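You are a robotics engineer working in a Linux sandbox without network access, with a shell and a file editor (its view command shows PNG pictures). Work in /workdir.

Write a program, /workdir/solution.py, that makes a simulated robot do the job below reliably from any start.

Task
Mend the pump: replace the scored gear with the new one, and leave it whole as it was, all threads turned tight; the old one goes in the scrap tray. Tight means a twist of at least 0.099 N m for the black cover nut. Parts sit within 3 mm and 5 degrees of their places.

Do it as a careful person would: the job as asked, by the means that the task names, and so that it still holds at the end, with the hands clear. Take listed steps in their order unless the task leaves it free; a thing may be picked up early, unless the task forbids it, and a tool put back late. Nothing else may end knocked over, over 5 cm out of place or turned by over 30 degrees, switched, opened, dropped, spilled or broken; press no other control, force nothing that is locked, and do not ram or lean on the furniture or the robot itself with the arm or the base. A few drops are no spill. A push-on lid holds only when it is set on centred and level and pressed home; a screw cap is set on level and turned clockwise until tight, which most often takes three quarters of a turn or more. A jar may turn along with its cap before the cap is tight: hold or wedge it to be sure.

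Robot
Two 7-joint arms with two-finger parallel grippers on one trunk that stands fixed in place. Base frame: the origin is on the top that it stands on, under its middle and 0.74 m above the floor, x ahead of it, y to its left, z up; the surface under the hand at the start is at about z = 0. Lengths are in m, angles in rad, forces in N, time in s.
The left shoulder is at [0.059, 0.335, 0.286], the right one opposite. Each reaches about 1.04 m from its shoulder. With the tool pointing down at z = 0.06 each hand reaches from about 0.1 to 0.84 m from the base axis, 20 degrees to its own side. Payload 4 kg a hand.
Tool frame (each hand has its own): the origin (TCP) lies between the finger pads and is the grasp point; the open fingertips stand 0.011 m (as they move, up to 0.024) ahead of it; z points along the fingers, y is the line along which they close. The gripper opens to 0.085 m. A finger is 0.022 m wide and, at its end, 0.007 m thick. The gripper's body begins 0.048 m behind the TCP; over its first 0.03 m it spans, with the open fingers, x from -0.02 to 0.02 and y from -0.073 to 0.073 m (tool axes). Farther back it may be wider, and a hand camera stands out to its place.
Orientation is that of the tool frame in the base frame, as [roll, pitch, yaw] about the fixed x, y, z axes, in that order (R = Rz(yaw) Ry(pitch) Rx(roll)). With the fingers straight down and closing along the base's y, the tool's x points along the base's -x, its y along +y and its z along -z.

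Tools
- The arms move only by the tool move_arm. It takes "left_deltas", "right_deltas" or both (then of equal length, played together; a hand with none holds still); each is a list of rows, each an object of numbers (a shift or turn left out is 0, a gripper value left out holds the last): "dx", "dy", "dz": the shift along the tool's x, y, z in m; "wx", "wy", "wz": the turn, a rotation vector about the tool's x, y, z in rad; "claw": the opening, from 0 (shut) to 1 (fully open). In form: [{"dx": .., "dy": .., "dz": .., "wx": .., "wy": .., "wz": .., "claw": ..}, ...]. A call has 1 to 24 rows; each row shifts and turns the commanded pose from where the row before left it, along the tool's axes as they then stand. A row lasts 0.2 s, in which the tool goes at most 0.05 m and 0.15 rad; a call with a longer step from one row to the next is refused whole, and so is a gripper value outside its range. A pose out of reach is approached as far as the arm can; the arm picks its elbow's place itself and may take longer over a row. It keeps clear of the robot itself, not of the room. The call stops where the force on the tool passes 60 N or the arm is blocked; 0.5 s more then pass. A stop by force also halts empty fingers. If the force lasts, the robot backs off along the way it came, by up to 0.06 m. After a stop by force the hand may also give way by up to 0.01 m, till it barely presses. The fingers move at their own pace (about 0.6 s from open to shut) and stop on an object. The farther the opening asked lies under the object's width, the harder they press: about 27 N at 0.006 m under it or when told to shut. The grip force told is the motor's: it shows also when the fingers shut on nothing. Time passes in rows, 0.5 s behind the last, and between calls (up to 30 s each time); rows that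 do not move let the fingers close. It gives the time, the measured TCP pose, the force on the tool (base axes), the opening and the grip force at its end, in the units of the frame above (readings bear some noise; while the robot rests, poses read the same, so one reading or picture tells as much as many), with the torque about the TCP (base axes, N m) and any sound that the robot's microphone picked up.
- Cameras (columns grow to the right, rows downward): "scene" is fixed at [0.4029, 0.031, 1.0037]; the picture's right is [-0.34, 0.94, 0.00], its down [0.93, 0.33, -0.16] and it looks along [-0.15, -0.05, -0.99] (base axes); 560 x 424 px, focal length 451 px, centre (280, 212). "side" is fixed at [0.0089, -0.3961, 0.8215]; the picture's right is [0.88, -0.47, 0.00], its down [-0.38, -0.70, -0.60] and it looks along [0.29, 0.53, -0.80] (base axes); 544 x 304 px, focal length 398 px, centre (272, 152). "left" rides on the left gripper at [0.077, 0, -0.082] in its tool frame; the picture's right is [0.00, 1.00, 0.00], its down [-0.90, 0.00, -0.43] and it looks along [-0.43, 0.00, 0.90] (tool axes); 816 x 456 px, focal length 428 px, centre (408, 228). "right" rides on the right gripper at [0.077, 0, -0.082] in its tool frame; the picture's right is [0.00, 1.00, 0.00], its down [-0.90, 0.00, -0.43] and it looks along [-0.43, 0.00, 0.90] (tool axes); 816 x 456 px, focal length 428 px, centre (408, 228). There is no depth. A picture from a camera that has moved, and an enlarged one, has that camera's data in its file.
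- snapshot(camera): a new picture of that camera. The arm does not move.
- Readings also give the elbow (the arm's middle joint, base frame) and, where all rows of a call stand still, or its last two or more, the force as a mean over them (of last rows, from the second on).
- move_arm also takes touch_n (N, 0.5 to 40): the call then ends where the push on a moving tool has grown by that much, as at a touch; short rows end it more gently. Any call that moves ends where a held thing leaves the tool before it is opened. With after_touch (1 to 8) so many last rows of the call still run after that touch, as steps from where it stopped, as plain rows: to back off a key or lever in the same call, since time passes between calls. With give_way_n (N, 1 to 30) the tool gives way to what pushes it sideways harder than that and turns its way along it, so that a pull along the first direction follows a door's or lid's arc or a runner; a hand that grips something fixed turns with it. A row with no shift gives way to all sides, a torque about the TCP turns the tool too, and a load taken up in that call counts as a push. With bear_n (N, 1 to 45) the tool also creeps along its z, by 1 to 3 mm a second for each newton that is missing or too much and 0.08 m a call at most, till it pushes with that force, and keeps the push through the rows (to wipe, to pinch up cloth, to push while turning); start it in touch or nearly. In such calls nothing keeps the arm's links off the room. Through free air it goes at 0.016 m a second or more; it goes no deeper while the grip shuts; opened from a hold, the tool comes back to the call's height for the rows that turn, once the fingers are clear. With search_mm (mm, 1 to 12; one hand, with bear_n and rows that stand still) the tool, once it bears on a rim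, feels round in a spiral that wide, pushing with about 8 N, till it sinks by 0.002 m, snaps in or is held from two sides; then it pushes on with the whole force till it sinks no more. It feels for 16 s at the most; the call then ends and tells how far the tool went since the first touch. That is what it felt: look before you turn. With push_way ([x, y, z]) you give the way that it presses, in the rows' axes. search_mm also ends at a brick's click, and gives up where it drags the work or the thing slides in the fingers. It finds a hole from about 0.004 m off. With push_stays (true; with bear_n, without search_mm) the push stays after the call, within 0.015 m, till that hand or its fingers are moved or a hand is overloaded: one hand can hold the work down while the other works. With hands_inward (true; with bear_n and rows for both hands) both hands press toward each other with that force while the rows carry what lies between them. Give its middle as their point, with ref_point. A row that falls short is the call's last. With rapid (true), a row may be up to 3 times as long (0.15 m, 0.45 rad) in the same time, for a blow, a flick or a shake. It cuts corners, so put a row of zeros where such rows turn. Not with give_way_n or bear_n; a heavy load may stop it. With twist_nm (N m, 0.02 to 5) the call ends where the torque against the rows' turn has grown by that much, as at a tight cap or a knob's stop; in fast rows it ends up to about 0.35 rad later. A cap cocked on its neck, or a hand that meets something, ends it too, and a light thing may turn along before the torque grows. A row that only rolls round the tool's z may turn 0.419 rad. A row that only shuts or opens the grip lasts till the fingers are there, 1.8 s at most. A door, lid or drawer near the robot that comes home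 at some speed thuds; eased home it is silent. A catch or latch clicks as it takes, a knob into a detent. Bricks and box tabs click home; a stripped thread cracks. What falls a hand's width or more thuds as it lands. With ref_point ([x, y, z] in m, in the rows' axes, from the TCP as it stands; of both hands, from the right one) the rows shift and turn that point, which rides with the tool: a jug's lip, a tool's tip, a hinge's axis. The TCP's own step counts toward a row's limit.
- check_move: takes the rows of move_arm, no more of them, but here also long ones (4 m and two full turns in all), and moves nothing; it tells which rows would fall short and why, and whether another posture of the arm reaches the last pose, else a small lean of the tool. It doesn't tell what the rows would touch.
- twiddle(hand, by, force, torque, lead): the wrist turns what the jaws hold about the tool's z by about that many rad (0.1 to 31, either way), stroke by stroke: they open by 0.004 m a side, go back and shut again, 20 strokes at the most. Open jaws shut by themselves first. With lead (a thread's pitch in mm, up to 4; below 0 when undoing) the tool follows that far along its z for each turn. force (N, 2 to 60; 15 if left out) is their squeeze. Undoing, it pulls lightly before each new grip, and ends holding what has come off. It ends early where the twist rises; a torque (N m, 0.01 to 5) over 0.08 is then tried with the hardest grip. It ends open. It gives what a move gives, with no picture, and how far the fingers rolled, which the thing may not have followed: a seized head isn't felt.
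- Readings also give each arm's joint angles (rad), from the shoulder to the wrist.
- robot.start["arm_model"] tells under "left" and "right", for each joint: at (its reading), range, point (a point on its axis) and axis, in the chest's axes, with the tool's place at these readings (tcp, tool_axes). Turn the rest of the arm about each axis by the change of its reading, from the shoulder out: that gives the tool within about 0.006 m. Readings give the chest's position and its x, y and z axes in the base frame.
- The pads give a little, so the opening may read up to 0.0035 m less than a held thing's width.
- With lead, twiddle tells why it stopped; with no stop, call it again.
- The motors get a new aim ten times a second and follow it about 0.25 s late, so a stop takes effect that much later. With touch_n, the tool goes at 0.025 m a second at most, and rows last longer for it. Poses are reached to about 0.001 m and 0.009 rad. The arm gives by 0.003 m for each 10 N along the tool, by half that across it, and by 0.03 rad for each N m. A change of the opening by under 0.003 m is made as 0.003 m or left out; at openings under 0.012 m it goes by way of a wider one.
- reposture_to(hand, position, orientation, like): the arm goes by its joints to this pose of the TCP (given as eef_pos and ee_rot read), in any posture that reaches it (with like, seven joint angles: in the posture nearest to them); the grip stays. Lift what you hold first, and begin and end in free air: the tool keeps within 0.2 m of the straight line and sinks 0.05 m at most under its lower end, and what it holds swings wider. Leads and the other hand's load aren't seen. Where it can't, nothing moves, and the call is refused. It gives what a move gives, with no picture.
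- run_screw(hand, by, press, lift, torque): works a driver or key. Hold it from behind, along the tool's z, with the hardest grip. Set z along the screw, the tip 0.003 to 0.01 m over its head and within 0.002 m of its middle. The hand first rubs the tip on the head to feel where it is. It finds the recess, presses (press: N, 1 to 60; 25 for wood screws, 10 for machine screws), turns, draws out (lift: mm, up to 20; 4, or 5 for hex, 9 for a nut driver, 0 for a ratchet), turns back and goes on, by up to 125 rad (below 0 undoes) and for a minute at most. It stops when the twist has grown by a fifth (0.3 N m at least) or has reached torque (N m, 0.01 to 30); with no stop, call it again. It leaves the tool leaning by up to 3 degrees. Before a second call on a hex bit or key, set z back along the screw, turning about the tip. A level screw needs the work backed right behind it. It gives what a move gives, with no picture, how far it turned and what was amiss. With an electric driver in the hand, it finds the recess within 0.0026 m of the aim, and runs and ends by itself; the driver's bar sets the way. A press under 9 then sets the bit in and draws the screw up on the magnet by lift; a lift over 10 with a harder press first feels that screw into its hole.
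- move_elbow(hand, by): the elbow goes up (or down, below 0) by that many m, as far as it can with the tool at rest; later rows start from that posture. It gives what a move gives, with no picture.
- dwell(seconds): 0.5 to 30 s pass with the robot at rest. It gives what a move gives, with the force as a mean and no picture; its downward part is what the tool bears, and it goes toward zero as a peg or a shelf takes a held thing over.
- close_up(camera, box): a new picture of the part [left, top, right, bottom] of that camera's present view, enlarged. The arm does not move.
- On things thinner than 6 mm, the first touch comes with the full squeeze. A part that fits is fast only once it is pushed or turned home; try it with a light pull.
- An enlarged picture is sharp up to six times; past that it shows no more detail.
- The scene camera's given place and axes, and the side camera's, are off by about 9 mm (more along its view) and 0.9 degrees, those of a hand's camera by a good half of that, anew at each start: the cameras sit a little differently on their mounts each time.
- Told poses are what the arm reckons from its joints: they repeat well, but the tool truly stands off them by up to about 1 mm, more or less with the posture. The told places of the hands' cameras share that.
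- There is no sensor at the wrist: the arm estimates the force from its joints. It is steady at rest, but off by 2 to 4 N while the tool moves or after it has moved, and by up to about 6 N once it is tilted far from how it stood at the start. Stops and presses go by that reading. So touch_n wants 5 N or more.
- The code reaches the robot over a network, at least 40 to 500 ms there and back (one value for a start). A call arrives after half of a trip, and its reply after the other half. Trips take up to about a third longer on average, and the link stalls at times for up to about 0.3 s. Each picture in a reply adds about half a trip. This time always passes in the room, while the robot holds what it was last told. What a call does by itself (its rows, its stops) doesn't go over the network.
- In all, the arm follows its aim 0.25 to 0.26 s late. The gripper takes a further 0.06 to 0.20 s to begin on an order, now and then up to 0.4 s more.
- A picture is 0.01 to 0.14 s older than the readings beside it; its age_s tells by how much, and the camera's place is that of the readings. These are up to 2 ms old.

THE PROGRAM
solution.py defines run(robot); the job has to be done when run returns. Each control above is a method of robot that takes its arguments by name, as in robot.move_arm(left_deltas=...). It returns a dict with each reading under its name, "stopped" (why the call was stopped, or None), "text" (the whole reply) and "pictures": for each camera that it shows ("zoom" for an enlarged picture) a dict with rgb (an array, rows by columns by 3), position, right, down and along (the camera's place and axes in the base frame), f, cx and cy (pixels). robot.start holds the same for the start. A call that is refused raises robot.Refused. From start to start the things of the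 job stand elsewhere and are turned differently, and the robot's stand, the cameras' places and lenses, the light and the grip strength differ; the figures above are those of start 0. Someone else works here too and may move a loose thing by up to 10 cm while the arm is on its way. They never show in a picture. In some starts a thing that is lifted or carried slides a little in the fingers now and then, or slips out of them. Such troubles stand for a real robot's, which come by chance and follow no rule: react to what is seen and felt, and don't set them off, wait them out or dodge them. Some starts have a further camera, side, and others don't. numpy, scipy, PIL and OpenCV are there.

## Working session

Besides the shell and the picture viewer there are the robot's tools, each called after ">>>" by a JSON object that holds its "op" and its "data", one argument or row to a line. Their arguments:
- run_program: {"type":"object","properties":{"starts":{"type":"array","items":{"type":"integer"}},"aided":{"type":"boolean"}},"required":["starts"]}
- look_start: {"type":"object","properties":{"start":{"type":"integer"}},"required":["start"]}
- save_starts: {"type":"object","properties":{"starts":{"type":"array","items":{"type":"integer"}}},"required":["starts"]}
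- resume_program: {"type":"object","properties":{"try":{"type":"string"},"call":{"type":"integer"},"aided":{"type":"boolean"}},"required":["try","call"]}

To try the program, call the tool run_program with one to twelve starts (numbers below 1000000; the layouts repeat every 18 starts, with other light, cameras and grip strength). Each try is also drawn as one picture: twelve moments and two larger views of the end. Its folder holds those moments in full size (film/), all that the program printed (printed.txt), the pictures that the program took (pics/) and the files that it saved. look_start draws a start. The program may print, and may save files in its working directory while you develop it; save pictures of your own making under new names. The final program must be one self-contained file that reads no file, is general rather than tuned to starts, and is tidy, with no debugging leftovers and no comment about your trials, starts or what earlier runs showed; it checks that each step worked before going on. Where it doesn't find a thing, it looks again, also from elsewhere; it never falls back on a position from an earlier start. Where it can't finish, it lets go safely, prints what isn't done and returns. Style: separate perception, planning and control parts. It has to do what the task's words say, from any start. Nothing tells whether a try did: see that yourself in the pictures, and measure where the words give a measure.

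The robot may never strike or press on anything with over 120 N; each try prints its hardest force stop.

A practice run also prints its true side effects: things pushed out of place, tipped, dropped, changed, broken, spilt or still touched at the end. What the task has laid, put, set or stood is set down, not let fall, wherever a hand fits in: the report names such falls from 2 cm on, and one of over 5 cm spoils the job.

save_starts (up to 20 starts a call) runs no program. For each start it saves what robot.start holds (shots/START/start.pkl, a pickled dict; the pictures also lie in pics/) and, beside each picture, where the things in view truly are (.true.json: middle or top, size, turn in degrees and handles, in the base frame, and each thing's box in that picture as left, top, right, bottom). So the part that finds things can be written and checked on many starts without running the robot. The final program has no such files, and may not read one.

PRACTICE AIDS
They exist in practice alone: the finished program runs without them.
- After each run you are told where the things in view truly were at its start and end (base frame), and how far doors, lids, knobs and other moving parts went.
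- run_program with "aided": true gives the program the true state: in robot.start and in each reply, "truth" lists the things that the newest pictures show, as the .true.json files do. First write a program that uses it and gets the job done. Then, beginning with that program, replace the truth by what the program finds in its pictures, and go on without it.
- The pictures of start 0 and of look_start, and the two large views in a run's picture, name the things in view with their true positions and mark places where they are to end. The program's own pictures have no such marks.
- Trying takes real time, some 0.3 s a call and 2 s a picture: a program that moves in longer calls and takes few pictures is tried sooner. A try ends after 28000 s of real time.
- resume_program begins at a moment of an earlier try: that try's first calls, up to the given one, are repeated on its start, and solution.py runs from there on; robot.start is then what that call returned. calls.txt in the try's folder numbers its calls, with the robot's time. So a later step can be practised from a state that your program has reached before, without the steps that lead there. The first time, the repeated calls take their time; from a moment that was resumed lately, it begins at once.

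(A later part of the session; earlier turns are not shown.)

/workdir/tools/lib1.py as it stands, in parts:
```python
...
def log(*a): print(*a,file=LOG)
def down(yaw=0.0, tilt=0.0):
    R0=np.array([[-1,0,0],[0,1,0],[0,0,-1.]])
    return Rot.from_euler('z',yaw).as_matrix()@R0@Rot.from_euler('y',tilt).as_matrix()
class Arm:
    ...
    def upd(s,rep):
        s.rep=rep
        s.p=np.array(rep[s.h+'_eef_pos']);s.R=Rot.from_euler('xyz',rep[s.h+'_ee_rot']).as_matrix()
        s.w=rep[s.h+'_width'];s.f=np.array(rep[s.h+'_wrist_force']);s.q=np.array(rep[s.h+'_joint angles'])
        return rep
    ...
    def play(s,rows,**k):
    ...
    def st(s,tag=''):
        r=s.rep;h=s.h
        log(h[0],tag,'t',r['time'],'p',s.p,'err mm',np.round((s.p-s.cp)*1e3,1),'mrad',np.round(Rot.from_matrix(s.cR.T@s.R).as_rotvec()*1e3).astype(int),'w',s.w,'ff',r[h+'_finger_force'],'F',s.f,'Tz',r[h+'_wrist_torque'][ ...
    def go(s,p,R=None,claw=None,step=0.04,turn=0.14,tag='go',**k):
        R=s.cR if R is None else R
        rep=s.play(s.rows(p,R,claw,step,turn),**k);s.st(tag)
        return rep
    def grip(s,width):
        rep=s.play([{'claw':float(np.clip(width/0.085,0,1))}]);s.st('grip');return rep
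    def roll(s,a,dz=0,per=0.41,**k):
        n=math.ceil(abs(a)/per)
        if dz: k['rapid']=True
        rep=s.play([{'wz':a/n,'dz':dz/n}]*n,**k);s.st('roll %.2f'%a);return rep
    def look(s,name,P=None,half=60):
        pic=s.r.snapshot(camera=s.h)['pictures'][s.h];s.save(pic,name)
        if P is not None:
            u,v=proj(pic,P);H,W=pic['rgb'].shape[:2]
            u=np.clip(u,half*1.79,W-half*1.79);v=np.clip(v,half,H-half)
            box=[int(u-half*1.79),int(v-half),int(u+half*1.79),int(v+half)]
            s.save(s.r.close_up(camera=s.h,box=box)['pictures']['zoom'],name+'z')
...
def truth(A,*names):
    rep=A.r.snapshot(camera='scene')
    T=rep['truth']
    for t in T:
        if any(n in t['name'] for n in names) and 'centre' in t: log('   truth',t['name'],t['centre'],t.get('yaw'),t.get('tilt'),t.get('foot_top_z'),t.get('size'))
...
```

View /workdir/view/a.png

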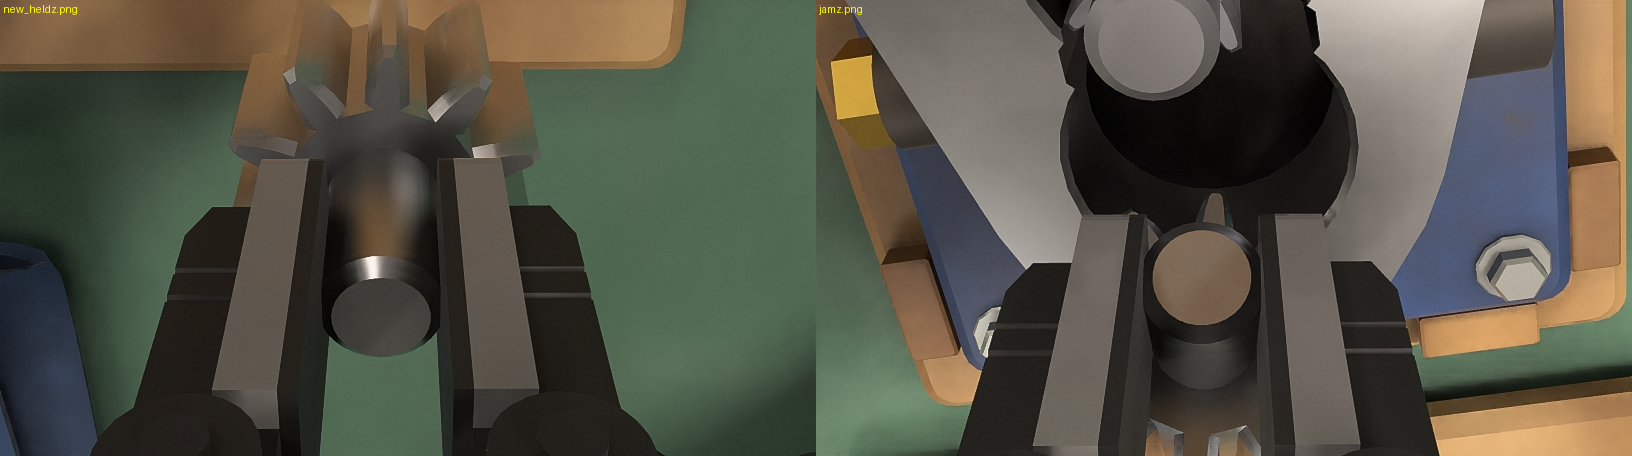

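```bash
cd /workdir
cat >> tools/lib1.py <<'E'
class Kin:
    def __init__(s,start,hand):
        m=start['arm_model'][hand];c=np.array(start['chest position'])
        s.q0=np.array(m['at']);s.pt=np.array(m['point'])+c;s.ax=np.array(m['axis']);s.ax/=np.linalg.norm(s.ax,axis=1)[:,None]
        s.tcp=np.array(m['tcp'])+c;s.R0=np.array(m['tool_axes']).T;s.lim=np.array(m['range'])
    def fk(s,q):
        R=np.eye(3);t=np.zeros(3);P=[];A=[]
        for p,a,d in zip(s.pt,s.ax,q-s.q0):
            P.append(R@p+t);A.append(R@a);r=Rot.from_rotvec(a*d).as_matrix()
            t=t+R@(p-r@p);R=R@r
        return R@s.tcp+t,R@s.R0,np.array(P),np.array(A)
def up(A,by=0.3):
    try: A.upd(A.r.move_elbow(hand=A.h,by=by))
    except A.r.Refused as e: log('refused',e)
    A.st('elbow');log('  elbow',A.rep[A.h+'_elbow'])
def turn_to(A,p,yaw0,yaw1,**k):
    n=max(1,math.ceil(abs(yaw1-yaw0)/1.5));p0=A.cp.copy();rows=[]
    for i in range(1,n+1): A.go(p0+(np.array(p)-p0)*i/n,down(yaw0+(yaw1-yaw0)*i/n),**k)
E
python3 - <<'E'
import pickle,sys,os
os.chdir('/tmp');sys.path.insert(0,'/workdir/tools')
from lib1 import *
s=pickle.load(open('/workdir/shots/3/start.pkl','rb'))
K=Kin(s,'right');p,R,P,A=K.fk(np.array([-0.66,1.08,-2.19,1.86,0.88,1.93,3.07]));print(p,P[3],P[5])
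K=Kin(s,'left')
for q in ([0.108,0.96,-1.372,1.998,1.059,1.18,1.206],[1.763,0.885,1.419,2.051,-0.981,1.159,-1.99],[0.935,0.464,0.045,2.037,-0.033,0.639,0.702]):
    p,R,P,A=K.fk(np.array(q));print(p.round(4),P[3].round(3),P[5].round(3))
E
cat tools/lib1.py > solution.py; cat >> solution.py <<'E'
def run(robot):
    L=Arm(robot,'left');Rr=Arm(robot,'right');h=math.pi/2
    C=np.array([0.2934,-0.0188,0]);I=C+[0,0.011,0]
    L.go([0.42,0.40,0.42],down(h));up(L)
    Rr.upd(L.rep)
    G=np.array([0.25,0.219,0])
    Rr.go([0.3,-0.02,0.25],down(-h));up(Rr);Rr.go(G+[0,0,0.2]);Rr.go(G+[0,0,0.11],claw=0.03)
    Rr.go(G+[0,0,0.066],step=0.01,touch_n=8);Rr.grip(0)
    Rr.go(G+[0,0,0.175]);Rr.look('new_held',G+[0,0,0.145],90)
    Rr.go(I+[0,0,0.175]);truth(Rr,'new','drive')
    for k,(off,dy) in enumerate((([0,0,0],0),([0.0012,0,0],0),([0,0.0015,0],0),([0,0,0],0.16),([0,0,0],-0.16),([0,0,0],0.15),([0,0,0],0.15))):
        log('TRY',off,dy)
        Rr.go(I+off+[0,0,0.126],down(-h+dy),step=0.006)
        if k==0: Rr.look('new_over',I+[0,0,0.08],120)
        Rr.go(I+off+[0,0,0.093],step=0.002,touch_n=8)
        truth(Rr,'new','drive')
        if k==6: break
        Rr.go(I+off+[0,0,0.126],step=0.004)
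    Rr.grip(0.04);Rr.go(I+[0,0,0.16]);Rr.look('newin',I+[0,0,0.07],110)
    Rr.go([0.42,-0.40,0.42]);up(Rr)
    L.upd(Rr.rep)
    S=np.array([0.3465,0.1745,0]);B=C+[0,-0.005,0]
    L.go(S+[0,0,0.12],claw=0.045);L.go(S+[0,0,0.0485],step=0.01,touch_n=8);L.grip(0)
    L.go(S+[0,0,0.16]);L.go(B+[0,0,0.16]);truth(L,'cover','body')
    for k,(off,dy) in enumerate((([0,0,0],0),([0.0012,0,0],0),([0,0,0],0.03),([0,0,0],0))):
        log('TRY',off,dy)
        L.go(B+off+[0,0,0.146],down(h+dy),step=0.004)
        if k==0: L.look('cov_over',B+[0,0,0.11],170)
        L.go(B+off+[0,0,0.098],step=0.002,touch_n=8)
        truth(L,'gear cover','body')
        if k==3: break
        L.go(B+off+[0,0,0.146],step=0.004)
    L.grip(0.045);L.go(B+[0,0,0.15]);truth(L,'gear','nut')
E
cat > tools/lg.sh <<'E'
#!/bin/bash
cat "$1" | grep -v -E "truth (gear board|gear pump leaf|black)" | sed -e 's/ q \[.*//' -e 's/  */ /g' -e 's/ff [0-9.]* //' -e 's/\] \[0.[0-9]*, 0.[0-9]*, 0.[0-9]*\]/]/' -e 's/STOP stopped in row [0-9]* ([a-z ]*): /STOP /' -e 's/the force on the tool changed.*/touch/' -e 's/mrad \[[^]]*\] //'| cut -c1-110
E
chmod +x tools/lg.sh
```

```text
[ 0.3611032  -0.27517424  0.29554705] [ 0.34174064 -0.56817848  0.48851487] [ 0.3602211  -0.27670081  0.60504231]
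[0.2936 0.033  0.1067] [0.4   0.304 0.532] [0.292 0.032 0.416]
[0.2941 0.0333 0.1083] [0.008 0.005 0.547] [0.293 0.032 0.418]
[0.2933 0.0334 0.1003] [0.176 0.182 0.662] [0.293 0.034 0.41 ]
```

>>> {"op": "resume_program", "data": {
  "try": "006_start3",
  "call": 288,
  "aided": true
}}

```text
start 3: the program ran to its end; ended at 638 s after 74 calls; force stops 0; side effects: none; picture: runs/008_start3/film.png
truly, at the start (base frame, m): drive gear middle [0.294, -0.039, 0.075], turned -72.0 degrees; new gear middle [0.25, 0.219, 0.037], turned 163.0 degrees; gear cover middle [0.294, -0.015, 0.082], turned -90.0 degrees; black cover nut middle [0.294, 0.033, 0.082], turned -90.0 degrees; black cover nut middle [0.256, -0.061, 0.082], turned -90.0 degrees; black cover nut middle [0.332, -0.061, 0.082], turned -90.0 degrees; scrap tray top [0.325, -0.243, 0.004], turned -89.0 degrees; gear pump leaflet middle [0.599, 0.037, 0.133], turned -90.0 degrees; gear pump body middle [0.294, -0.018, 0.051], turned -90.0 degrees; scrap tray middle [0.325, -0.243, 0.015], turned -89.0 degrees; gear board middle [0.296, 0.175, 0.007], turned -90.0 degrees; oil pump board middle [0.294, -0.018, 0.011], turned -90.0 degrees; blue work t-shirt middle [0.265, -0.494, 0.039], its own corners (two of the hem, then the upper outer ends) [[0.145, -0.437, 0.002], [0.22, -0.47, 0.002], [0.245, -0.56, 0.001], [0.197, -0.366, 0.001]], the middle of its top edge [0.384, -0.515, 0.002], 14% lying open
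truly, at the end (base frame, m): drive gear middle [0.294, -0.04, 0.075], turned -72.0 degrees; new gear middle [0.292, -0.002, 0.083], turned 163.0 degrees; gear cover middle [0.297, -0.018, 0.115], turned -94.0 degrees; black cover nut middle [0.434, 0.041, 0.006], turned -150.0 degrees; black cover nut middle [0.433, -0.079, 0.006], turned -150.0 degrees; black cover nut middle [0.433, -0.019, 0.006], turned -150.0 degrees; scored gear middle [0.324, -0.244, 0.027], turned -90.0 degrees; scrap tray top [0.325, -0.243, 0.004], turned -89.0 degrees; gear pump body middle [0.293, -0.019, 0.051], turned -90.0 degrees; oil pump board middle [0.294, -0.019, 0.011], turned -90.0 degrees; gear board middle [0.296, 0.175, 0.007], turned -90.0 degrees; scrap tray middle [0.325, -0.243, 0.015], turned -89.0 degrees; gear pump leaflet middle [0.599, 0.037, 0.133], turned -90.0 degrees; blue work t-shirt middle [0.265, -0.494, 0.039], its own corners (two of the hem, then the upper outer ends) [[0.145, -0.437, 0.002], [0.22, -0.47, 0.002], [0.245, -0.56, 0.001], [0.197, -0.366, 0.001]], the middle of its top edge [0.384, -0.515, 0.002], 14% lying open
```

```bash
cd /workdir/runs/008_start3; ../../tools/lg.sh log.txt | grep -v -E "p \[[^]]* 0.1[2-9][0-9]* *\] err|pump body|scored"; tail -1 calls.txt
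```

```text
l go t 534.6 p [0.421 0.3993 0.4195] err mm [ 1. -0.7 -0.5] w 0.0848 F [-0.7 0.2 -0.4] Tz 0.01
l elbow t 537.0 p [0.421 0.3993 0.4197] err mm [ 1. -0.7 -0.3] w 0.0848 F [0.1 0.9 0.4] Tz -0.16
 elbow [0.1109, 0.3541, 0.7029]
r go t 540.1 p [ 0.3 -0.02 0.25] err mm [-0. 0. -0.] w 0.0851 F [ 0.3 0.2 -0.9] Tz -0.04
r elbow t 541.1 p [ 0.2999 -0.0204 0.2502] err mm [-0.1 -0.4 0.2] w 0.0851 F [ 0.3 0.2 -1. ] Tz -0.16
 elbow [0.1619, -0.27, 0.6898]
r go t 543.6 p [0.2506 0.2181 0.2003] err mm [ 0.6 -0.9 0.3] w 0.0851 F [ 0.5 0.8 -1. ] Tz -0.04
r go t 544.9 p [0.2503 0.2188 0.11 ] err mm [ 0.3 -0.2 -0. ] w 0.0296 F [0.3 0.9 0.3] Tz -0.1
r go t 547.4 p [0.2498 0.2183 0.0659] err mm [-0.2 -0.7 -0.1] w 0.0296 F [-0.4 0.2 0. ] Tz -0.08
r grip t 548.7 p [0.2499 0.2183 0.0663] err mm [-0.1 -0.7 0.3] w 0.0128 F [-0.1 0.2 0.3] Tz -0.06
 truth drive gear [0.293, -0.04, 0.075] -72.0 0 [0.044, 0.106]
 truth new gear [0.293, -0.008, 0.146] 163.0 0 [0.123, 0.169]
TRY [0, 0, 0] 0
r go t 560.8 p [ 0.2935 -0.0085 0.0965] err mm [ 0.1 -0.7 3.5] w 0.0128 F [-0.9 -0.7 2.5] Tz -0.09
 truth drive gear [0.293, -0.04, 0.075] -72.0 0 [0.044, 0.106]
 truth new gear [0.293, -0.008, 0.067] 162.0 0 [0.044, 0.09]
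TRY [0.0012, 0, 0] 0
r go t 568.6 p [ 0.2939 -0.0086 0.0965] err mm [-0.7 -0.8 3.5] w 0.0128 F [-2.9 -2.5 1.6] Tz -0.12
 truth drive gear [0.293, -0.04, 0.075] -72.0 0 [0.044, 0.106]
 truth new gear [0.294, -0.008, 0.067] 162.0 0 [0.044, 0.09]
TRY [0, 0.0015, 0] 0
r go t 576.5 p [ 0.2936 -0.008 0.0969] err mm [ 0.2 -1.7 3.9] w 0.0128 F [-0.7 -2.4 -1.1] Tz -0.03
 truth drive gear [0.293, -0.04, 0.075] -72.0 0 [0.044, 0.106]
 truth new gear [0.293, -0.007, 0.067] 162.0 1 [0.044, 0.09]
TRY [0, 0, 0] 0.16
STOP touch
r go t 582.9 p [ 0.2935 -0.0082 0.1199] err mm [ 0.1 -0.4 0. ] w 0.0128 F [ 0.5 0.4 -2.1] Tz -0.19
 truth drive gear [0.293, -0.04, 0.075] -72.0 0 [0.044, 0.106]
 truth new gear [0.293, -0.008, 0.091] 170.0 3 [0.066, 0.115]
TRY [0, 0, 0] -0.16
STOP touch
r go t 587.8 p [ 0.2935 -0.0082 0.1194] err mm [ 0.1 -0.4 0. ] w 0.0128 F [ 0.6 0. -3.2] Tz -0.15
 truth drive gear [0.293, -0.04, 0.075] -72.0 0 [0.044, 0.106]
 truth new gear [0.293, -0.008, 0.09] 151.0 7 [0.065, 0.116]
TRY [0, 0, 0] 0.15
STOP touch
r go t 592.7 p [ 0.2935 -0.0084 0.119 ] err mm [ 0.1 -0.6 -0. ] w 0.0128 F [ 0. 0.9 -1.8] Tz -0.17
 truth drive gear [0.293, -0.04, 0.075] -72.0 0 [0.044, 0.106]
 truth new gear [0.293, -0.009, 0.09] 168.0 8 [0.064, 0.116]
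TRY [0, 0, 0] 0.15
STOP touch
r go t 597.2 p [ 0.2936 -0.0078 0.1185] err mm [ 0.2 0. -0. ] w 0.0128 F [ 0.1 0.8 -1.1] Tz -0.1
 truth drive gear [0.293, -0.04, 0.075] -72.0 0 [0.044, 0.106]
 truth new gear [0.294, -0.008, 0.089] 168.0 9 [0.063, 0.116]
r grip t 598.8 p [ 0.2936 -0.0078 0.1185] err mm [ 0.2 0. -0. ] w 0.04 F [-0.2 0.1 -0.5] Tz -0.11
r go t 604.9 p [ 0.4202 -0.4 0.4198] err mm [ 0.2 -0. -0.2] w 0.04 F [ 0.1 0.1 -1.5] Tz -0.14
r elbow t 606.0 p [ 0.4202 -0.3999 0.4197] err mm [ 0.2 0.1 -0.3] w 0.04 F [ 0. 0.1 -1.5] Tz -0.13
 elbow [0.111, -0.3508, 0.7031]
l go t 608.8 p [0.3484 0.1736 0.1196] err mm [ 1.9 -0.9 -0.4] w 0.0448 F [0.7 1. 2.2] Tz -0.22
l go t 612.4 p [0.3487 0.1737 0.0488] err mm [ 2.2 -0.8 0.3] w 0.0448 F [-0.2 0.4 0.3] Tz -0.18
l grip t 613.5 p [0.3483 0.1739 0.0488] err mm [ 1.8 -0.6 0.3] w 0.0259 F [-1.2 0.4 0.9] Tz -0.06
 truth gear cover [0.295, -0.014, 0.139] -90.0 0 [0.126, 0.153]
TRY [0, 0, 0] 0
STOP touch
 truth gear cover [0.296, -0.014, 0.119] -90.0 2 [0.103, 0.135]
TRY [0.0012, 0, 0] 0
STOP touch
 truth gear cover [0.296, -0.015, 0.119] -90.0 2 [0.104, 0.135]
TRY [0, 0, 0] 0.03
STOP touch
 truth gear cover [0.295, -0.014, 0.119] -88.0 2 [0.103, 0.135]
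TRY [0, 0, 0] 0
STOP touch
 truth gear cover [0.295, -0.014, 0.119] -90.0 2 [0.103, 0.135]
 truth drive gear [0.294, -0.04, 0.075] -72.0 0 [0.044, 0.106]
 truth new gear [0.292, -0.002, 0.083] 163.0 25 [0.051, 0.115]
 truth gear cover [0.297, -0.018, 0.115] -94.0 14 [0.084, 0.146]
362 637.3 s snapshot
```

```bash
cd /workdir; grep -E " 56[01]\.[0-9] s" runs/008_start3/calls.txt
cat >> tools/lib1.py <<'E'
def descend(A,p,R,z0,stages=3,**k):
    """come down to p from z0, correcting by the measured error"""
    off=np.zeros(3);rot=np.zeros(3)
    for z in np.linspace(z0,p[2],stages+1):
        t=np.array([p[0],p[1],z]);A.go(t+off,Rot.from_rotvec(rot).as_matrix()@R,step=0.02,tag='desc',**k)
        off+=t-A.p;rot+=Rot.from_matrix(R@A.R.T).as_rotvec()
        log('    miss mm',np.round((A.p-t)*1e3,1),np.round(Rot.from_matrix(R@A.R.T).as_rotvec()*1e3))
E
cat tools/lib1.py > solution.py; cat >> solution.py <<'E'
def run(robot):
    L=Arm(robot,'left');Rr=Arm(robot,'right');h=math.pi/2
    C=np.array([0.2934,-0.0188,0]);I=C+[0,0.011,0]
    Rr.grip(0.04);Rr.go(I+[0,0,0.16]);Rr.look('newin',I+[0,0,0.07],110)
    Rr.go([0.42,-0.40,0.42]);up(Rr)
    L.upd(Rr.rep)
    S=np.array([0.3465,0.1745,0]);B=C+[0,-0.005,0]
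    L.go(S+[0,0,0.12],claw=0.045);descend(L,S+[0,0,0.0485],down(h),0.08,2);L.grip(0)
    L.go(L.cp+[0,0,0.12]);L.go(B+[0,0,0.17]);truth(L,'cover','body')
    for k,(off,dy) in enumerate((([0,0,0],0),([0.0012,0,0],0),([0,0,0],0.025),([0,0,0],0))):
        log('TRY',off,dy)
        descend(L,B+off+[0,0,0.144],down(h+dy),0.16,2)
        if k==0: L.look('cov_over',B+[0,0,0.11],170)
        L.go(L.cp+[0,0,-0.047],step=0.002,touch_n=8)
        truth(L,'gear cover','body')
        if k==3: break
        L.go(L.cp+[0,0,0.02],step=0.004);L.go(B+off+[0,0,0.165],step=0.004)
    L.grip(0.045);L.go(B+[0,0,0.15]);truth(L,'gear','nut')
    P=np.array([0.4338,0.0413,0]);N=C+[0,0.051,0];y=2*math.pi/3
    L.go(P+[0,0,0.15],down(y),claw=0.025);up(L)
    L.go(P+[0,0,0.07]);L.look('nutpark',P,60)
    descend(L,P+[0,0,0.027],down(y),0.05,2);L.grip(0)
    L.go(P+[0,0,0.15]);L.go(N+[0,0,0.15],down(math.pi+math.pi/3-0.0))
    L.look('nutheld',L.p-[0,0,0.02],50);truth(L,'nut')
    descend(L,N+[0,0,0.119],down(4*math.pi/3),0.135,2)
    L.look('nutover',L.p-[0,0,0.025],60)
    L.go(L.cp+[0,0,-0.015],step=0.001,touch_n=5);truth(L,'nut')
    L.look('nuton',L.p-[0,0,0.025],60)
    L.go(L.cp+[0,0,-0.001])
    a=4*math.pi/3
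    for i in range(12):
        rep=L.roll(a,0.00125*a/2/math.pi,twist_nm=0.15);log(rep['left_wrist_torque'],rep['left_elbow'])
        truth(L,'nut')
        if rep['stopped']: log(rep['text']);break
        L.grip(0.020);L.roll(-a);L.grip(0)
    L.look('nuttight',L.p-[0,0,0.02],60)
E
```

```text
305 560.8 s move_arm
306 561.0 s snapshot
```

>>> {"op": "resume_program", "data": {
  "try": "008_start3",
  "call": 306,
  "aided": true
}}

```text
start 3: the program ran to its end; ended at 666 s after 73 calls; force stops 0; side effects: cover nut is still touched; picture: runs/009_start3/film.png
truly, at the start (base frame, m): drive gear middle [0.294, -0.039, 0.075], turned -72.0 degrees; new gear middle [0.25, 0.219, 0.037], turned 163.0 degrees; gear cover middle [0.294, -0.015, 0.082], turned -90.0 degrees; black cover nut middle [0.294, 0.033, 0.082], turned -90.0 degrees; black cover nut middle [0.256, -0.061, 0.082], turned -90.0 degrees; black cover nut middle [0.332, -0.061, 0.082], turned -90.0 degrees; scrap tray top [0.325, -0.243, 0.004], turned -89.0 degrees; gear pump leaflet middle [0.599, 0.037, 0.133], turned -90.0 degrees; gear pump body middle [0.294, -0.018, 0.051], turned -90.0 degrees; scrap tray middle [0.325, -0.243, 0.015], turned -89.0 degrees; gear board middle [0.296, 0.175, 0.007], turned -90.0 degrees; oil pump board middle [0.294, -0.018, 0.011], turned -90.0 degrees; blue work t-shirt middle [0.265, -0.494, 0.039], its own corners (two of the hem, then the upper outer ends) [[0.145, -0.437, 0.002], [0.22, -0.47, 0.002], [0.245, -0.56, 0.001], [0.197, -0.366, 0.001]], the middle of its top edge [0.384, -0.515, 0.002], 14% lying open
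truly, at the end (base frame, m): drive gear middle [0.293, -0.039, 0.075], turned -71.0 degrees; new gear middle [0.293, -0.007, 0.067], turned 161.0 degrees; gear cover middle [0.294, -0.015, 0.082], turned -90.0 degrees; black cover nut middle [0.293, 0.032, 0.089], turned 90.0 degrees; black cover nut middle [0.433, -0.079, 0.006], turned -150.0 degrees; black cover nut middle [0.433, -0.019, 0.006], turned -150.0 degrees; scored gear middle [0.324, -0.244, 0.027], turned -90.0 degrees; scrap tray top [0.325, -0.243, 0.004], turned -89.0 degrees; gear pump body middle [0.293, -0.019, 0.051], turned -90.0 degrees; oil pump board middle [0.294, -0.019, 0.011], turned -90.0 degrees; gear board middle [0.296, 0.175, 0.007], turned -90.0 degrees; scrap tray middle [0.325, -0.243, 0.015], turned -89.0 degrees; gear pump leaflet middle [0.599, 0.037, 0.133], turned -90.0 degrees; blue work t-shirt middle [0.265, -0.494, 0.039], its own corners (two of the hem, then the upper outer ends) [[0.145, -0.437, 0.002], [0.22, -0.47, 0.002], [0.245, -0.56, 0.001], [0.197, -0.366, 0.001]], the middle of its top edge [0.384, -0.515, 0.002], 14% lying open
```

```bash
cd /workdir/runs/009_start3; cat log.txt | grep -v -E "truth (gear board|gear pump|scored|black cover nut \[0.43)|^(right|left_(eef|ee_|wrist_f|wid|fin|elb)|chest|time)" | sed -e 's/  */ /g' -e 's/ff [0-9.]* //' -e 's/\] \[0.[0-9]*, 0.[0-9]*, 0.[0-9]*\]/]/' -e 's/STOP stopped in row [0-9]* ([a-z ]*): /STOP /' -e 's/the force on the tool changed.*/touch/' -e 's/mrad \[[^]]*\] //' -e 's/q \[.* \([-0-9.]*\) *\]/q7 \1/' | grep -v -E "desc|^r |grip" | cut -c1-130; tail -3 calls.txt
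```

```text
 elbow [0.1111, -0.348, 0.7029]
l go t 572.8 p [0.3445 0.1754 0.1193] err mm [-2. 0.9 -0.7] w 0.0448 F [1. 0.5 1.1] Tz -0.24 q7 0.86
 miss mm [-1.3 1.2 -0.6] [-2. -4. 7.]
 miss mm [-0.2 1. -0.1] [-1. -2. -3.]
 miss mm [ 0.3 -0.6 -0.1] [-0. 2. -4.]
l go t 578.4 p [0.3463 0.174 0.1694] err mm [-1.7 1.7 0.2] w 0.0259 F [ 1.3 0. -1.7] Tz -0.21 q7 0.91
l go t 580.3 p [ 0.2908 -0.0229 0.1691] err mm [-2.6 0.9 -0.9] w 0.0259 F [ 1.8 2.8 -0.7] Tz -0.32 q7 0.34
 truth gear cover [0.29, -0.012, 0.148] -90.0 0 [0.135, 0.162]
TRY [0, 0, 0] 0
 miss mm [-2.6 2. -1.1] [0. 4. 5.]
 miss mm [1.1 0.1 0.2] [-2. -6. -4.]
 miss mm [-1.1 -0.2 -0.4] [0. 2. 5.]
STOP touch
l go t 589.8 p [ 0.293 -0.0249 0.1033] err mm [-1.9 1. 0. ] w 0.0259 F [ 2.4 -1. -0.2] Tz -0.02 q7 0.29
 truth gear cover [0.293, -0.015, 0.082] -90.0 0 [0.068, 0.096]
l go t 592.0 p [ 0.2933 -0.0236 0.1228] err mm [-1.6 2.3 -0.5] w 0.0259 F [ 1.8 -0.7 -2.3] Tz -0.26 q7 0.31
l go t 594.9 p [ 0.2918 -0.0218 0.1649] err mm [-1.6 2. -0.1] w 0.0259 F [ 1.1 -0.4 -2.8] Tz -0.26 q7 0.35
TRY [0.0012, 0, 0] 0
 miss mm [-1.8 1.7 -1. ] [-0. -1. 3.]
 miss mm [0. 1. 0.5] [-2. -1. 3.]
 miss mm [-0.1 -1.1 0. ] [-0. -1. 3.]
STOP touch
l go t 603.2 p [ 0.2941 -0.0249 0.1032] err mm [-2.3 1.6 0. ] w 0.0259 F [ 1.1 0. -0.8] Tz -0.33 q7 0.29
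 truth gear cover [0.294, -0.015, 0.082] -90.0 0 [0.068, 0.096]
l go t 605.4 p [ 0.2944 -0.025 0.123 ] err mm [-2. 1.5 -0.2] w 0.0259 F [ 1.8 1.6 -3.5] Tz -0.26 q7 0.31
l go t 608.3 p [ 0.292 -0.0225 0.1644] err mm [-2.6 1.3 -0.6] w 0.0259 F [ 0.3 -0.2 -2.5] Tz -0.13 q7 0.34
TRY [0, 0, 0] 0.025
 miss mm [-2. 1.2 -0.5] [-0. 0. 2.]
 miss mm [-0.8 0.8 -0.6] [-0. 0. 2.]
 miss mm [ 0.9 -0.4 0.3] [-0. 0. 2.]
STOP touch
l go t 616.6 p [ 0.2937 -0.0253 0.1031] err mm [-2.5 0.5 0. ] w 0.0259 F [-0.2 -0.7 -0.7] Tz -0.22 q7 0.28
 truth gear cover [0.293, -0.015, 0.082] -89.0 0 [0.068, 0.096]
l go t 618.8 p [ 0.2938 -0.0238 0.1225] err mm [-2.4 2. -0.6] w 0.0259 F [ 1. 0. -2.7] Tz -0.3 q7 0.29
l go t 621.7 p [ 0.2907 -0.0223 0.1647] err mm [-2.7 1.5 -0.3] w 0.0259 F [ 1.4 1.3 -3.1] Tz -0.3 q7 0.32
TRY [0, 0, 0] 0
 miss mm [-2.6 1. -0.8] [-2. -1. 7.]
 miss mm [-0.5 0.9 0.5] [-2. 0. -2.]
 miss mm [ 0.5 -0.1 -1. ] [-2. 0. -2.]
STOP touch
l go t 630.0 p [ 0.294 -0.0247 0.1029] err mm [-2.5 1. 0. ] w 0.0259 F [ 1. 1.1 -1.1] Tz -0.2 q7 0.29
 truth gear cover [0.294, -0.015, 0.082] -90.0 0 [0.068, 0.096]
l go t 632.6 p [ 0.2905 -0.0223 0.1501] err mm [-2.9 1.5 0.1] w 0.0448 F [ 0.4 -0.3 -0.7] Tz -0.34 q7 0.33
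 truth drive gear [0.293, -0.039, 0.075] -71.0 0 [0.044, 0.106]
 truth new gear [0.293, -0.007, 0.067] 161.0 0 [0.044, 0.09]
 truth gear cover [0.294, -0.015, 0.082] -90.0 0 [0.068, 0.095]
l go t 635.2 p [0.4313 0.0414 0.1505] err mm [-2.5 0.1 0.5] w 0.0248 F [-0.3 0.8 0.7] Tz -0.25 q7 0.24
l elbow t 636.2 p [0.4314 0.0415 0.1504] err mm [-2.4 0.2 0.4] w 0.0248 F [-0.2 0.8 0.7] Tz -0.26 q7 0.24
 elbow [0.262, 0.2329, 0.6418]
l go t 637.7 p [0.431 0.0416 0.0702] err mm [-2.8 0.3 0.2] w 0.0248 F [ 0.8 -0.2 1.1] Tz -0.03 q7 
 miss mm [-2.4 0.3 0.1] [-3. -3. 2.]
 miss mm [0.3 0.3 0.7] [-0. 4. 2.]
 miss mm [0.4 0.4 0.1] [-2. -3. 2.]
l go t 646.0 p [0.4321 0.042 0.1504] err mm [-1.7 0.7 0.4] w 0.0128 F [ 0.5 -0.9 0.5] Tz -0.1 q7 0.23
l go t 649.7 p [0.2914 0.0336 0.15 ] err mm [-2. 1.4 -0. ] w 0.0128 F [1.6 0.5 0.4] Tz -0.04 q7 -1.83
 truth black cover nut [0.291, 0.033, 0.129] -30.0 0 [0.123, 0.134]
 miss mm [-1.8 1.1 -0.2] [-3. -0. 0.]
 miss mm [-0.1 0.8 -0.3] [-3. -0. 2.]
 miss mm [ 0. -0.8 0.5] [-2. 0. 2.]
STOP touch
l go t 657.6 p [0.2938 0.0327 0.1108] err mm [-1.5 2.4 0. ] w 0.0128 F [0.6 1.3 2.1] Tz 0.01 q7 -1.81
 truth black cover nut [0.293, 0.032, 0.089] -30.0 0 [0.084, 0.095]
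l go t 659.8 p [0.2938 0.0326 0.1108] err mm [-1.5 2.3 1. ] w 0.0128 F [0.8 3.6 4.8] Tz 0.0 q7 -1.81
STOP the torque grew by the amount asked; the commanded pose is now the measured one
l roll 4.19 t 664.2 p [0.2932 0.0324 0.1096] err mm [-2.1 2.1 0.6] w 0.0128 F [1.2 1. 1.2] Tz 0.27 q7 1.19
[-0.03, 0.13, 0.27]
 truth black cover nut [0.293, 0.032, 0.089] 90.0 0 [0.083, 0.094]
left_wrist_torque: [-0.03, 0.13, 0.27]
left_joint angles: [0.099, 0.986, -1.41, 1.997, 1.075, 1.215, 1.19]
left joints allow a turn about the tool's z of: [2.094, -6.283]
stopped in row 11 (left hand): the torque grew by the amount asked; the commanded pose is now the measured one
377 664.5 s snapshot
378 664.9 s snapshot
379 665.3 s close_up
```

```bash
cd /workdir
grep -E "^l (go|roll)" runs/005_start3/log.txt | head -16 | sed -e 's/err mm.*Tz/Tz/' -e 's/  */ /g' | cut -c1-120; grep -E "^l (go|roll)" runs/009_start3/log.txt | tail -5 | sed -e 's/err mm.*Tz/Tz/' -e 's/  */ /g' | cut -c1-120;  grep -E "^l (go|roll)" runs/006_start3/log.txt | sed -n 9,17p | sed -e 's/err mm.*Tz/Tz/' -e 's/  */ /g' | cut -c1-120
```

```text
l go t 2.6 p [ 0.2941 -0.0178 0.2502] Tz -0.23 q [ 0.68 0.35 -0.41 1.66 0.15 1.17 2.02]
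l go t 4.0 p [ 0.2739 -0.0187 0.1606] Tz -0.17 q [ 0.73 0.45 -0.4 1.84 0.22 0.9 1.91]
l go t 8.3 p [ 0.2864 -0.0368 0.1601] Tz -0.27 q [ 0.95 0.46 -0.09 1.78 0.05 0.91 0.88]
l go t 12.0 p [ 0.3091 -0.0316 0.1602] Tz -0.24 q [ 1.12 0.47 0.22 1.76 -0.13 0.92 -0.1 ]
l go t 15.5 p [ 0.3117 -0.009 0.1601] Tz -0.31 q [ 1.32 0.46 0.55 1.83 -0.3 0.92 -1.09]
l go t 19.9 p [ 0.2939 -0.0176 0.1602] Tz -0.2 q [ 1.03 0.43 0.08 1.83 -0.04 0.89 0.4 ]
l go t 23.3 p [ 0.2936 -0.018 0.1604] Tz -0.2 q [ 0.72 0.46 -0.36 1.82 0.2 0.9 1.96]
l go t 25.0 p [ 0.2041 -0.0189 0.15 ] Tz -0.16 q [1.68 0.39 0.13 2.11 0.69 0.76 1.04]
l go t 27.9 p [ 0.2942 -0.0181 0.1604] Tz -0.01 q [ 0.73 0.46 -0.34 1.81 0.18 0.9 1.99]
l go t 29.5 p [0.2931 0.0328 0.1401] Tz -0.04 q [ 0.65 0.41 -0.34 1.98 0.19 0.78 2.04]
l go t 31.0 p [0.2935 0.0331 0.1025] Tz -0.13 q [ 0.67 0.49 -0.31 2.02 0.24 0.66 2. ]
l roll -5.24 t 41.8 p [0.2939 0.0338 0.1046] Tz -0.22 q [ 1.77 0.96 1.48 2.06 -1.04 1.23 -1.94]
l roll 5.24 t 48.3 p [0.2939 0.0329 0.1044] Tz -0.24 q [ 0.1 0.95 -1.35 2. 1.05 1.15 1.22]
l roll -5.24 t 54.0 p [0.294 0.0334 0.1059] Tz -0.29 q [ 1.75 0.86 1.38 2.06 -0.97 1.13 -2.01]
l roll 5.24 t 60.7 p [0.294 0.0325 0.1053] Tz -0.28 q [ 0.1 0.96 -1.36 2. 1.06 1.16 1.21]
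l roll -5.24 t 66.5 p [0.2941 0.0329 0.1073] Tz -0.2 q [ 1.77 0.93 1.47 2.06 -1.02 1.21 -1.95]
l go t 646.0 p [0.4321 0.042 0.1504] Tz -0.1 q [ 0.47 0.57 -0.28 1.65 0.18 0.96 0.23]
l go t 649.7 p [0.2914 0.0336 0.15 ] Tz -0.04 q [ 1.08 0.37 0.22 1.98 -0.11 0.8 -1.83]
l go t 657.6 p [0.2938 0.0327 0.1108] Tz 0.01 q [ 1.06 0.45 0.21 2.02 -0.14 0.68 -1.81]
l go t 659.8 p [0.2938 0.0326 0.1108] Tz 0.0 q [ 1.06 0.45 0.21 2.02 -0.14 0.69 -1.81]
l roll 4.19 t 664.2 p [0.2932 0.0324 0.1096] Tz 0.27 q [ 0.1 0.99 -1.41 2. 1.08 1.22 1.19]
l go t 434.0 p [0.3257 0.1751 0.1189] Tz -0.15 q [-0.38 0.9 -1.5 2.2 1.03 1.15 1.47]
l go t 436.1 p [0.3453 0.1741 0.1599] Tz -0.25 q [-0.44 0.86 -1.58 2.09 0.93 1.25 1.6 ]
l go t 438.2 p [ 0.2625 -0.0192 0.1593] Tz -0.26 q [ 0.26 0.85 -1.37 1.85 0.9 1.24 1.23]
l go t 442.4 p [ 0.2932 -0.0493 0.1599] Tz 0.0 q [ 0.42 0.69 -0.96 1.71 0.63 1.08 -0.02]
l go t 446.5 p [ 0.3236 -0.019 0.1593] Tz -0.15 q [ 0.55 0.53 -0.54 1.75 0.32 0.95 -1.22]
l go t 451.4 p [ 0.2773 -0.0441 0.1599] Tz -0.23 q [ 0.37 0.74 -1.11 1.76 0.74 1.12 0.43]
l go t 455.7 p [0.2724 0.0023 0.1594] Tz -0.08 q [ 0.17 0.98 -1.54 1.89 1.01 1.37 1.96]
l go t 458.8 p [ 0.2438 -0.0243 0.14 ] Tz -0.18 q [ 0.31 0.87 -1.34 1.89 0.93 1.19 1.16]
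l go t 463.0 p [ 0.2934 -0.0744 0.1403] Tz -0.16 q [ 0.5 0.75 -0.91 1.66 0.66 1.07 -0.04]
```

```bash
cd /workdir; cat tools/lib1.py > solution.py; cat >> solution.py <<'E'
def nut(L):
    T=L.r.snapshot(camera='left')['truth']
    log('      truth',[(t['name'][:9],t['centre'],t['yaw'],t['foot_top_z']) for t in T if ('nut' in t['name'] and t['centre'][2]>0.05) or 'pump board' in t['name']])
def run(robot):
    L=Arm(robot,'left');h=math.pi/2
    N=np.array([0.2934,0.0322,0])
    L.grip(0.020);up(L)
    L.roll(-4*math.pi/3-0.0,per=0.14);up(L)
    a=4*math.pi/3
    for i,per in enumerate([0.2,0.2,0.24,0.24,0.28,0.28,0.2]):
        L.go([N[0],N[1],0.1095-0.00083*i])
        L.grip(0)
        rep=L.roll(a,0.00125*a/2/math.pi,per=per);nut(L)
        L.grip(0.020);L.roll(-a,per=per)
    L.go([N[0],N[1],0.1035]);L.grip(0)
    L.look('pre',L.p-[0,0,0.02],60)
    L.grip(0.020)
E
```

```text
(no output)
```

>>> {"op": "resume_program", "data": {
  "try": "009_start3",
  "call": 379,
  "aided": true
}}

```text
start 3: the program ran to its end; ended at 775 s after 52 calls; force stops 0; side effects: none; picture: runs/010_start3/film.png
truly, at the start (base frame, m): drive gear middle [0.294, -0.039, 0.075], turned -72.0 degrees; new gear middle [0.25, 0.219, 0.037], turned 163.0 degrees; gear cover middle [0.294, -0.015, 0.082], turned -90.0 degrees; black cover nut middle [0.294, 0.033, 0.082], turned -90.0 degrees; black cover nut middle [0.256, -0.061, 0.082], turned -90.0 degrees; black cover nut middle [0.332, -0.061, 0.082], turned -90.0 degrees; scrap tray top [0.325, -0.243, 0.004], turned -89.0 degrees; gear pump leaflet middle [0.599, 0.037, 0.133], turned -90.0 degrees; gear pump body middle [0.294, -0.018, 0.051], turned -90.0 degrees; scrap tray middle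 [0.325, -0.243, 0.015], turned -89.0 degrees; gear board middle [0.296, 0.175, 0.007], turned -90.0 degrees; oil pump board middle [0.294, -0.018, 0.011], turned -90.0 degrees; blue work t-shirt middle [0.265, -0.494, 0.039], its own corners (two of the hem, then the upper outer ends) [[0.145, -0.437, 0.002], [0.22, -0.47, 0.002], [0.245, -0.56, 0.001], [0.197, -0.366, 0.001]], the middle of its top edge [0.384, -0.515, 0.002], 14% lying open
truly, at the end (base frame, m): drive gear middle [0.293, -0.04, 0.075], turned -70.0 degrees; new gear middle [0.293, -0.008, 0.067], turned 161.0 degrees; gear cover middle [0.293, -0.016, 0.082], turned -89.0 degrees; black cover nut middle [0.293, 0.032, 0.083], turned -150.0 degrees; black cover nut middle [0.433, -0.079, 0.006], turned -150.0 degrees; black cover nut middle [0.433, -0.019, 0.006], turned -150.0 degrees; scored gear middle [0.324, -0.244, 0.027], turned -90.0 degrees; scrap tray top [0.325, -0.243, 0.004], turned -89.0 degrees; gear pump body middle [0.293, -0.019, 0.051], turned -90.0 degrees; oil pump board middle [0.294, -0.019, 0.011], turned -90.0 degrees; gear board middle [0.296, 0.175, 0.007], turned -90.0 degrees; scrap tray middle [0.325, -0.243, 0.015], turned -89.0 degrees; gear pump leaflet middle [0.599, 0.037, 0.133], turned -90.0 degrees; blue work t-shirt middle [0.265, -0.494, 0.039], its own corners (two of the hem, then the upper outer ends) [[0.145, -0.437, 0.002], [0.22, -0.47, 0.002], [0.245, -0.56, 0.001], [0.197, -0.366, 0.001]], the middle of its top edge [0.384, -0.515, 0.002], 14% lying open
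```

```bash
cd /workdir/runs/010_start3; grep -E "roll|truth|elbow|STOP" log.txt | sed -e 's/  */ /g' -e 's/p \[[^]]*\] //' -e 's/mrad \[[^]]*\] //' -e 's/ff [0-9.]* //' -e "s/, ('oil.*//" | cut -c1-140; tail -1 calls.txt
```

```text
l elbow t 669.4 err mm [0.4 0. 0.4] w 0.02 F [0.1 1.5 1. ] Tz -0.19 q [ 0.61 0.48 -0.4 2.01 0.29 0.7 1.96]
 elbow [0.222, 0.224, 0.659]
l roll -4.19 t 676.9 err mm [-0.1 -0.2 0.3] w 0.02 F [0.5 1.3 1.1] Tz -0.23 q [ 1.45 0.53 0.76 2.04 -0.52 0.77 -1.41]
l elbow t 678.6 err mm [ 0.2 -0.4 0.3] w 0.02 F [0.2 0.6 0.2] Tz -0.35 q [ 1.19 0.46 0.39 2.03 -0.27 0.69 -1.67]
 elbow [0.1351, 0.1559, 0.6622]
l roll 4.19 t 686.6 err mm [ 0.5 0.5 -0.3] w 0.0128 F [ 3. 1.5 -2.9] Tz -0.26 q [ 0.36 0.59 -0.78 2.01 0.59 0.78 1.66]
 truth [('black cov', [0.293, 0.032, 0.088], -150.0, [0.082, 0.093])
l roll -4.19 t 694.1 err mm [-0.4 -0.3 0.9] w 0.02 F [1.3 0.9 1.5] Tz -0.03 q [ 1.17 0.45 0.36 2.04 -0.25 0.68 -1.7 ]
l roll 4.19 t 702.0 err mm [0.4 0.2 0.7] w 0.0128 F [ 1.1 0.5 -1. ] Tz -0.1 q [ 0.35 0.59 -0.79 2. 0.6 0.78 1.66]
 truth [('black cov', [0.293, 0.032, 0.087], -30.0, [0.081, 0.092])
l roll -4.19 t 709.1 err mm [ 0.2 -0.8 1.9] w 0.02 F [ 0.1 1. -0.2] Tz -0.23 q [ 1.17 0.46 0.35 2.03 -0.24 0.69 -1.71]
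l roll 4.19 t 715.7 err mm [0.8 0.2 1.5] w 0.0128 F [3. 1.4 0.3] Tz -0.1 q [ 0.35 0.59 -0.78 2.01 0.6 0.78 1.65]
 truth [('black cov', [0.293, 0.032, 0.086], 90.0, [0.081, 0.092])
l roll -4.19 t 721.5 err mm [-0.3 0.1 2.6] w 0.02 F [-0.5 1.1 0.9] Tz -0.16 q [ 1.17 0.45 0.35 2.04 -0.24 0.68 -1.71]
l roll 4.19 t 727.8 err mm [0.4 0.2 2.1] w 0.0128 F [1.9 0.5 1.3] Tz -0.18 q [ 0.35 0.59 -0.79 2. 0.6 0.78 1.65]
 truth [('black cov', [0.293, 0.032, 0.085], -150.0, [0.08, 0.091])
l roll -4.19 t 733.6 err mm [ 0.4 -0.1 3.2] w 0.02 F [0.7 0.5 1.1] Tz -0.15 q [ 1.18 0.46 0.38 2.04 -0.26 0.69 -1.68]
l roll 4.19 t 739.7 err mm [-0.1 0.4 2.8] w 0.0128 F [ 0.1 -0.5 1.7] Tz -0.23 q [ 0.22 0.7 -1.02 2. 0.79 0.89 1.47]
 truth [('black cov', [0.293, 0.032, 0.084], -30.0, [0.079, 0.09])
l roll -4.19 t 745.2 err mm [0.1 0.1 2. ] w 0.02 F [0.3 1. 1.1] Tz -0.04 q [ 1.57 0.6 0.96 2.05 -0.68 0.83 -1.26]
l roll 4.19 t 751.2 err mm [-0. 0.3 1.9] w 0.0128 F [1.2 1.2 0.2] Tz -0.27 q [ 0.31 0.62 -0.85 2.01 0.66 0.8 1.59]
 truth [('black cov', [0.293, 0.032, 0.084], 90.0, [0.078, 0.089])
l roll -4.19 t 756.8 err mm [-0.2 -0.7 1.9] w 0.02 F [ 1.2 -0.5 1.7] Tz -0.2 q [ 1.55 0.59 0.92 2.05 -0.65 0.82 -1.29]
l roll 4.19 t 763.8 err mm [0.7 0.3 1.3] w 0.0128 F [3.8 1.4 0.8] Tz 0.0 q [ 0.7 0.48 -0.27 2.02 0.2 0.66 2.04]
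 truth [('black cov', [0.293, 0.032, 0.083], -150.0, [0.077, 0.088])
l roll -4.19 t 770.3 err mm [-0. 0.3 3. ] w 0.02 F [-0.3 0.4 1. ] Tz -0.38 q [ 1.54 0.58 0.9 2.05 -0.64 0.81 -1.3 ]
431 774.4 s move_arm
```

```bash
cd /workdir
cat tools/lib1.py > solution.py; cat >> solution.py <<'E'
def nut(L):
    T=L.r.snapshot(camera='left')['truth']
    log('      truth',[(t['centre'][2],t['yaw']) for t in T if ('nut' in t['name'] and t['centre'][2]>0.05) or 'pump bo' in t['name']],[l for l in L.rep['text'].split('\n') if 'sound' in l or 'hear' in l])
def run(robot):
    L=Arm(robot,'left');h=math.pi/2
    N=np.array([0.2934,0.0322,0])
    L.go([N[0],N[1],0.1035]);L.grip(0)
    for k in range(2):
        for i in range(12):
            L.play([{'wz':math.pi/18}]*2+[{}]*1);L.st('inc');nut(L)
        L.grip(0.020);L.roll(-4*math.pi/3,per=0.24)
        L.look(f'pre{k}',L.p-[0,0,0.02],60)
        if k==0: L.go([N[0],N[1],0.103]);L.grip(0)
E
```

```text
(no output)
```

>>> {"op": "resume_program", "data": {
  "try": "010_start3",
  "call": 431,
  "aided": true
}}

```text
start 3: the program ran to its end; ended at 834 s after 60 calls; force stops 0; side effects: none; picture: runs/011_start3/film.png
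truly, at the start (base frame, m): drive gear middle [0.294, -0.039, 0.075], turned -72.0 degrees; new gear middle [0.25, 0.219, 0.037], turned 163.0 degrees; gear cover middle [0.294, -0.015, 0.082], turned -90.0 degrees; black cover nut middle [0.294, 0.033, 0.082], turned -90.0 degrees; black cover nut middle [0.256, -0.061, 0.082], turned -90.0 degrees; black cover nut middle [0.332, -0.061, 0.082], turned -90.0 degrees; scrap tray top [0.325, -0.243, 0.004], turned -89.0 degrees; gear pump leaflet middle [0.599, 0.037, 0.133], turned -90.0 degrees; gear pump body middle [0.294, -0.018, 0.051], turned -90.0 degrees; scrap tray middle [0.325, -0.243, 0.015], turned -89.0 degrees; gear board middle [0.296, 0.175, 0.007], turned -90.0 degrees; oil pump board middle [0.294, -0.018, 0.011], turned -90.0 degrees; blue work t-shirt middle [0.265, -0.494, 0.039], its own corners (two of the hem, then the upper outer ends) [[0.145, -0.437, 0.002], [0.22, -0.47, 0.002], [0.245, -0.56, 0.001], [0.197, -0.366, 0.001]], the middle of its top edge [0.384, -0.515, 0.002], 14% lying open
truly, at the end (base frame, m): drive gear middle [0.293, -0.04, 0.075], turned -70.0 degrees; gear cover middle [0.293, -0.016, 0.082], turned -90.0 degrees; black cover nut middle [0.293, 0.032, 0.082], turned -53.0 degrees; black cover nut middle [0.433, -0.079, 0.006], turned -150.0 degrees; black cover nut middle [0.433, -0.019, 0.006], turned -150.0 degrees; scored gear middle [0.324, -0.244, 0.027], turned -90.0 degrees; scrap tray top [0.325, -0.243, 0.004], turned -89.0 degrees; gear pump body middle [0.293, -0.019, 0.051], turned -90.0 degrees; oil pump board middle [0.294, -0.019, 0.011], turned -90.0 degrees; gear board middle [0.296, 0.175, 0.007], turned -90.0 degrees; scrap tray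 middle [0.325, -0.243, 0.015], turned -89.0 degrees; gear pump leaflet middle [0.599, 0.037, 0.133], turned -90.0 degrees; blue work t-shirt middle [0.265, -0.494, 0.039], its own corners (two of the hem, then the upper outer ends) [[0.145, -0.437, 0.002], [0.22, -0.47, 0.002], [0.245, -0.56, 0.001], [0.197, -0.366, 0.001]], the middle of its top edge [0.384, -0.515, 0.002], 14% lying open
```

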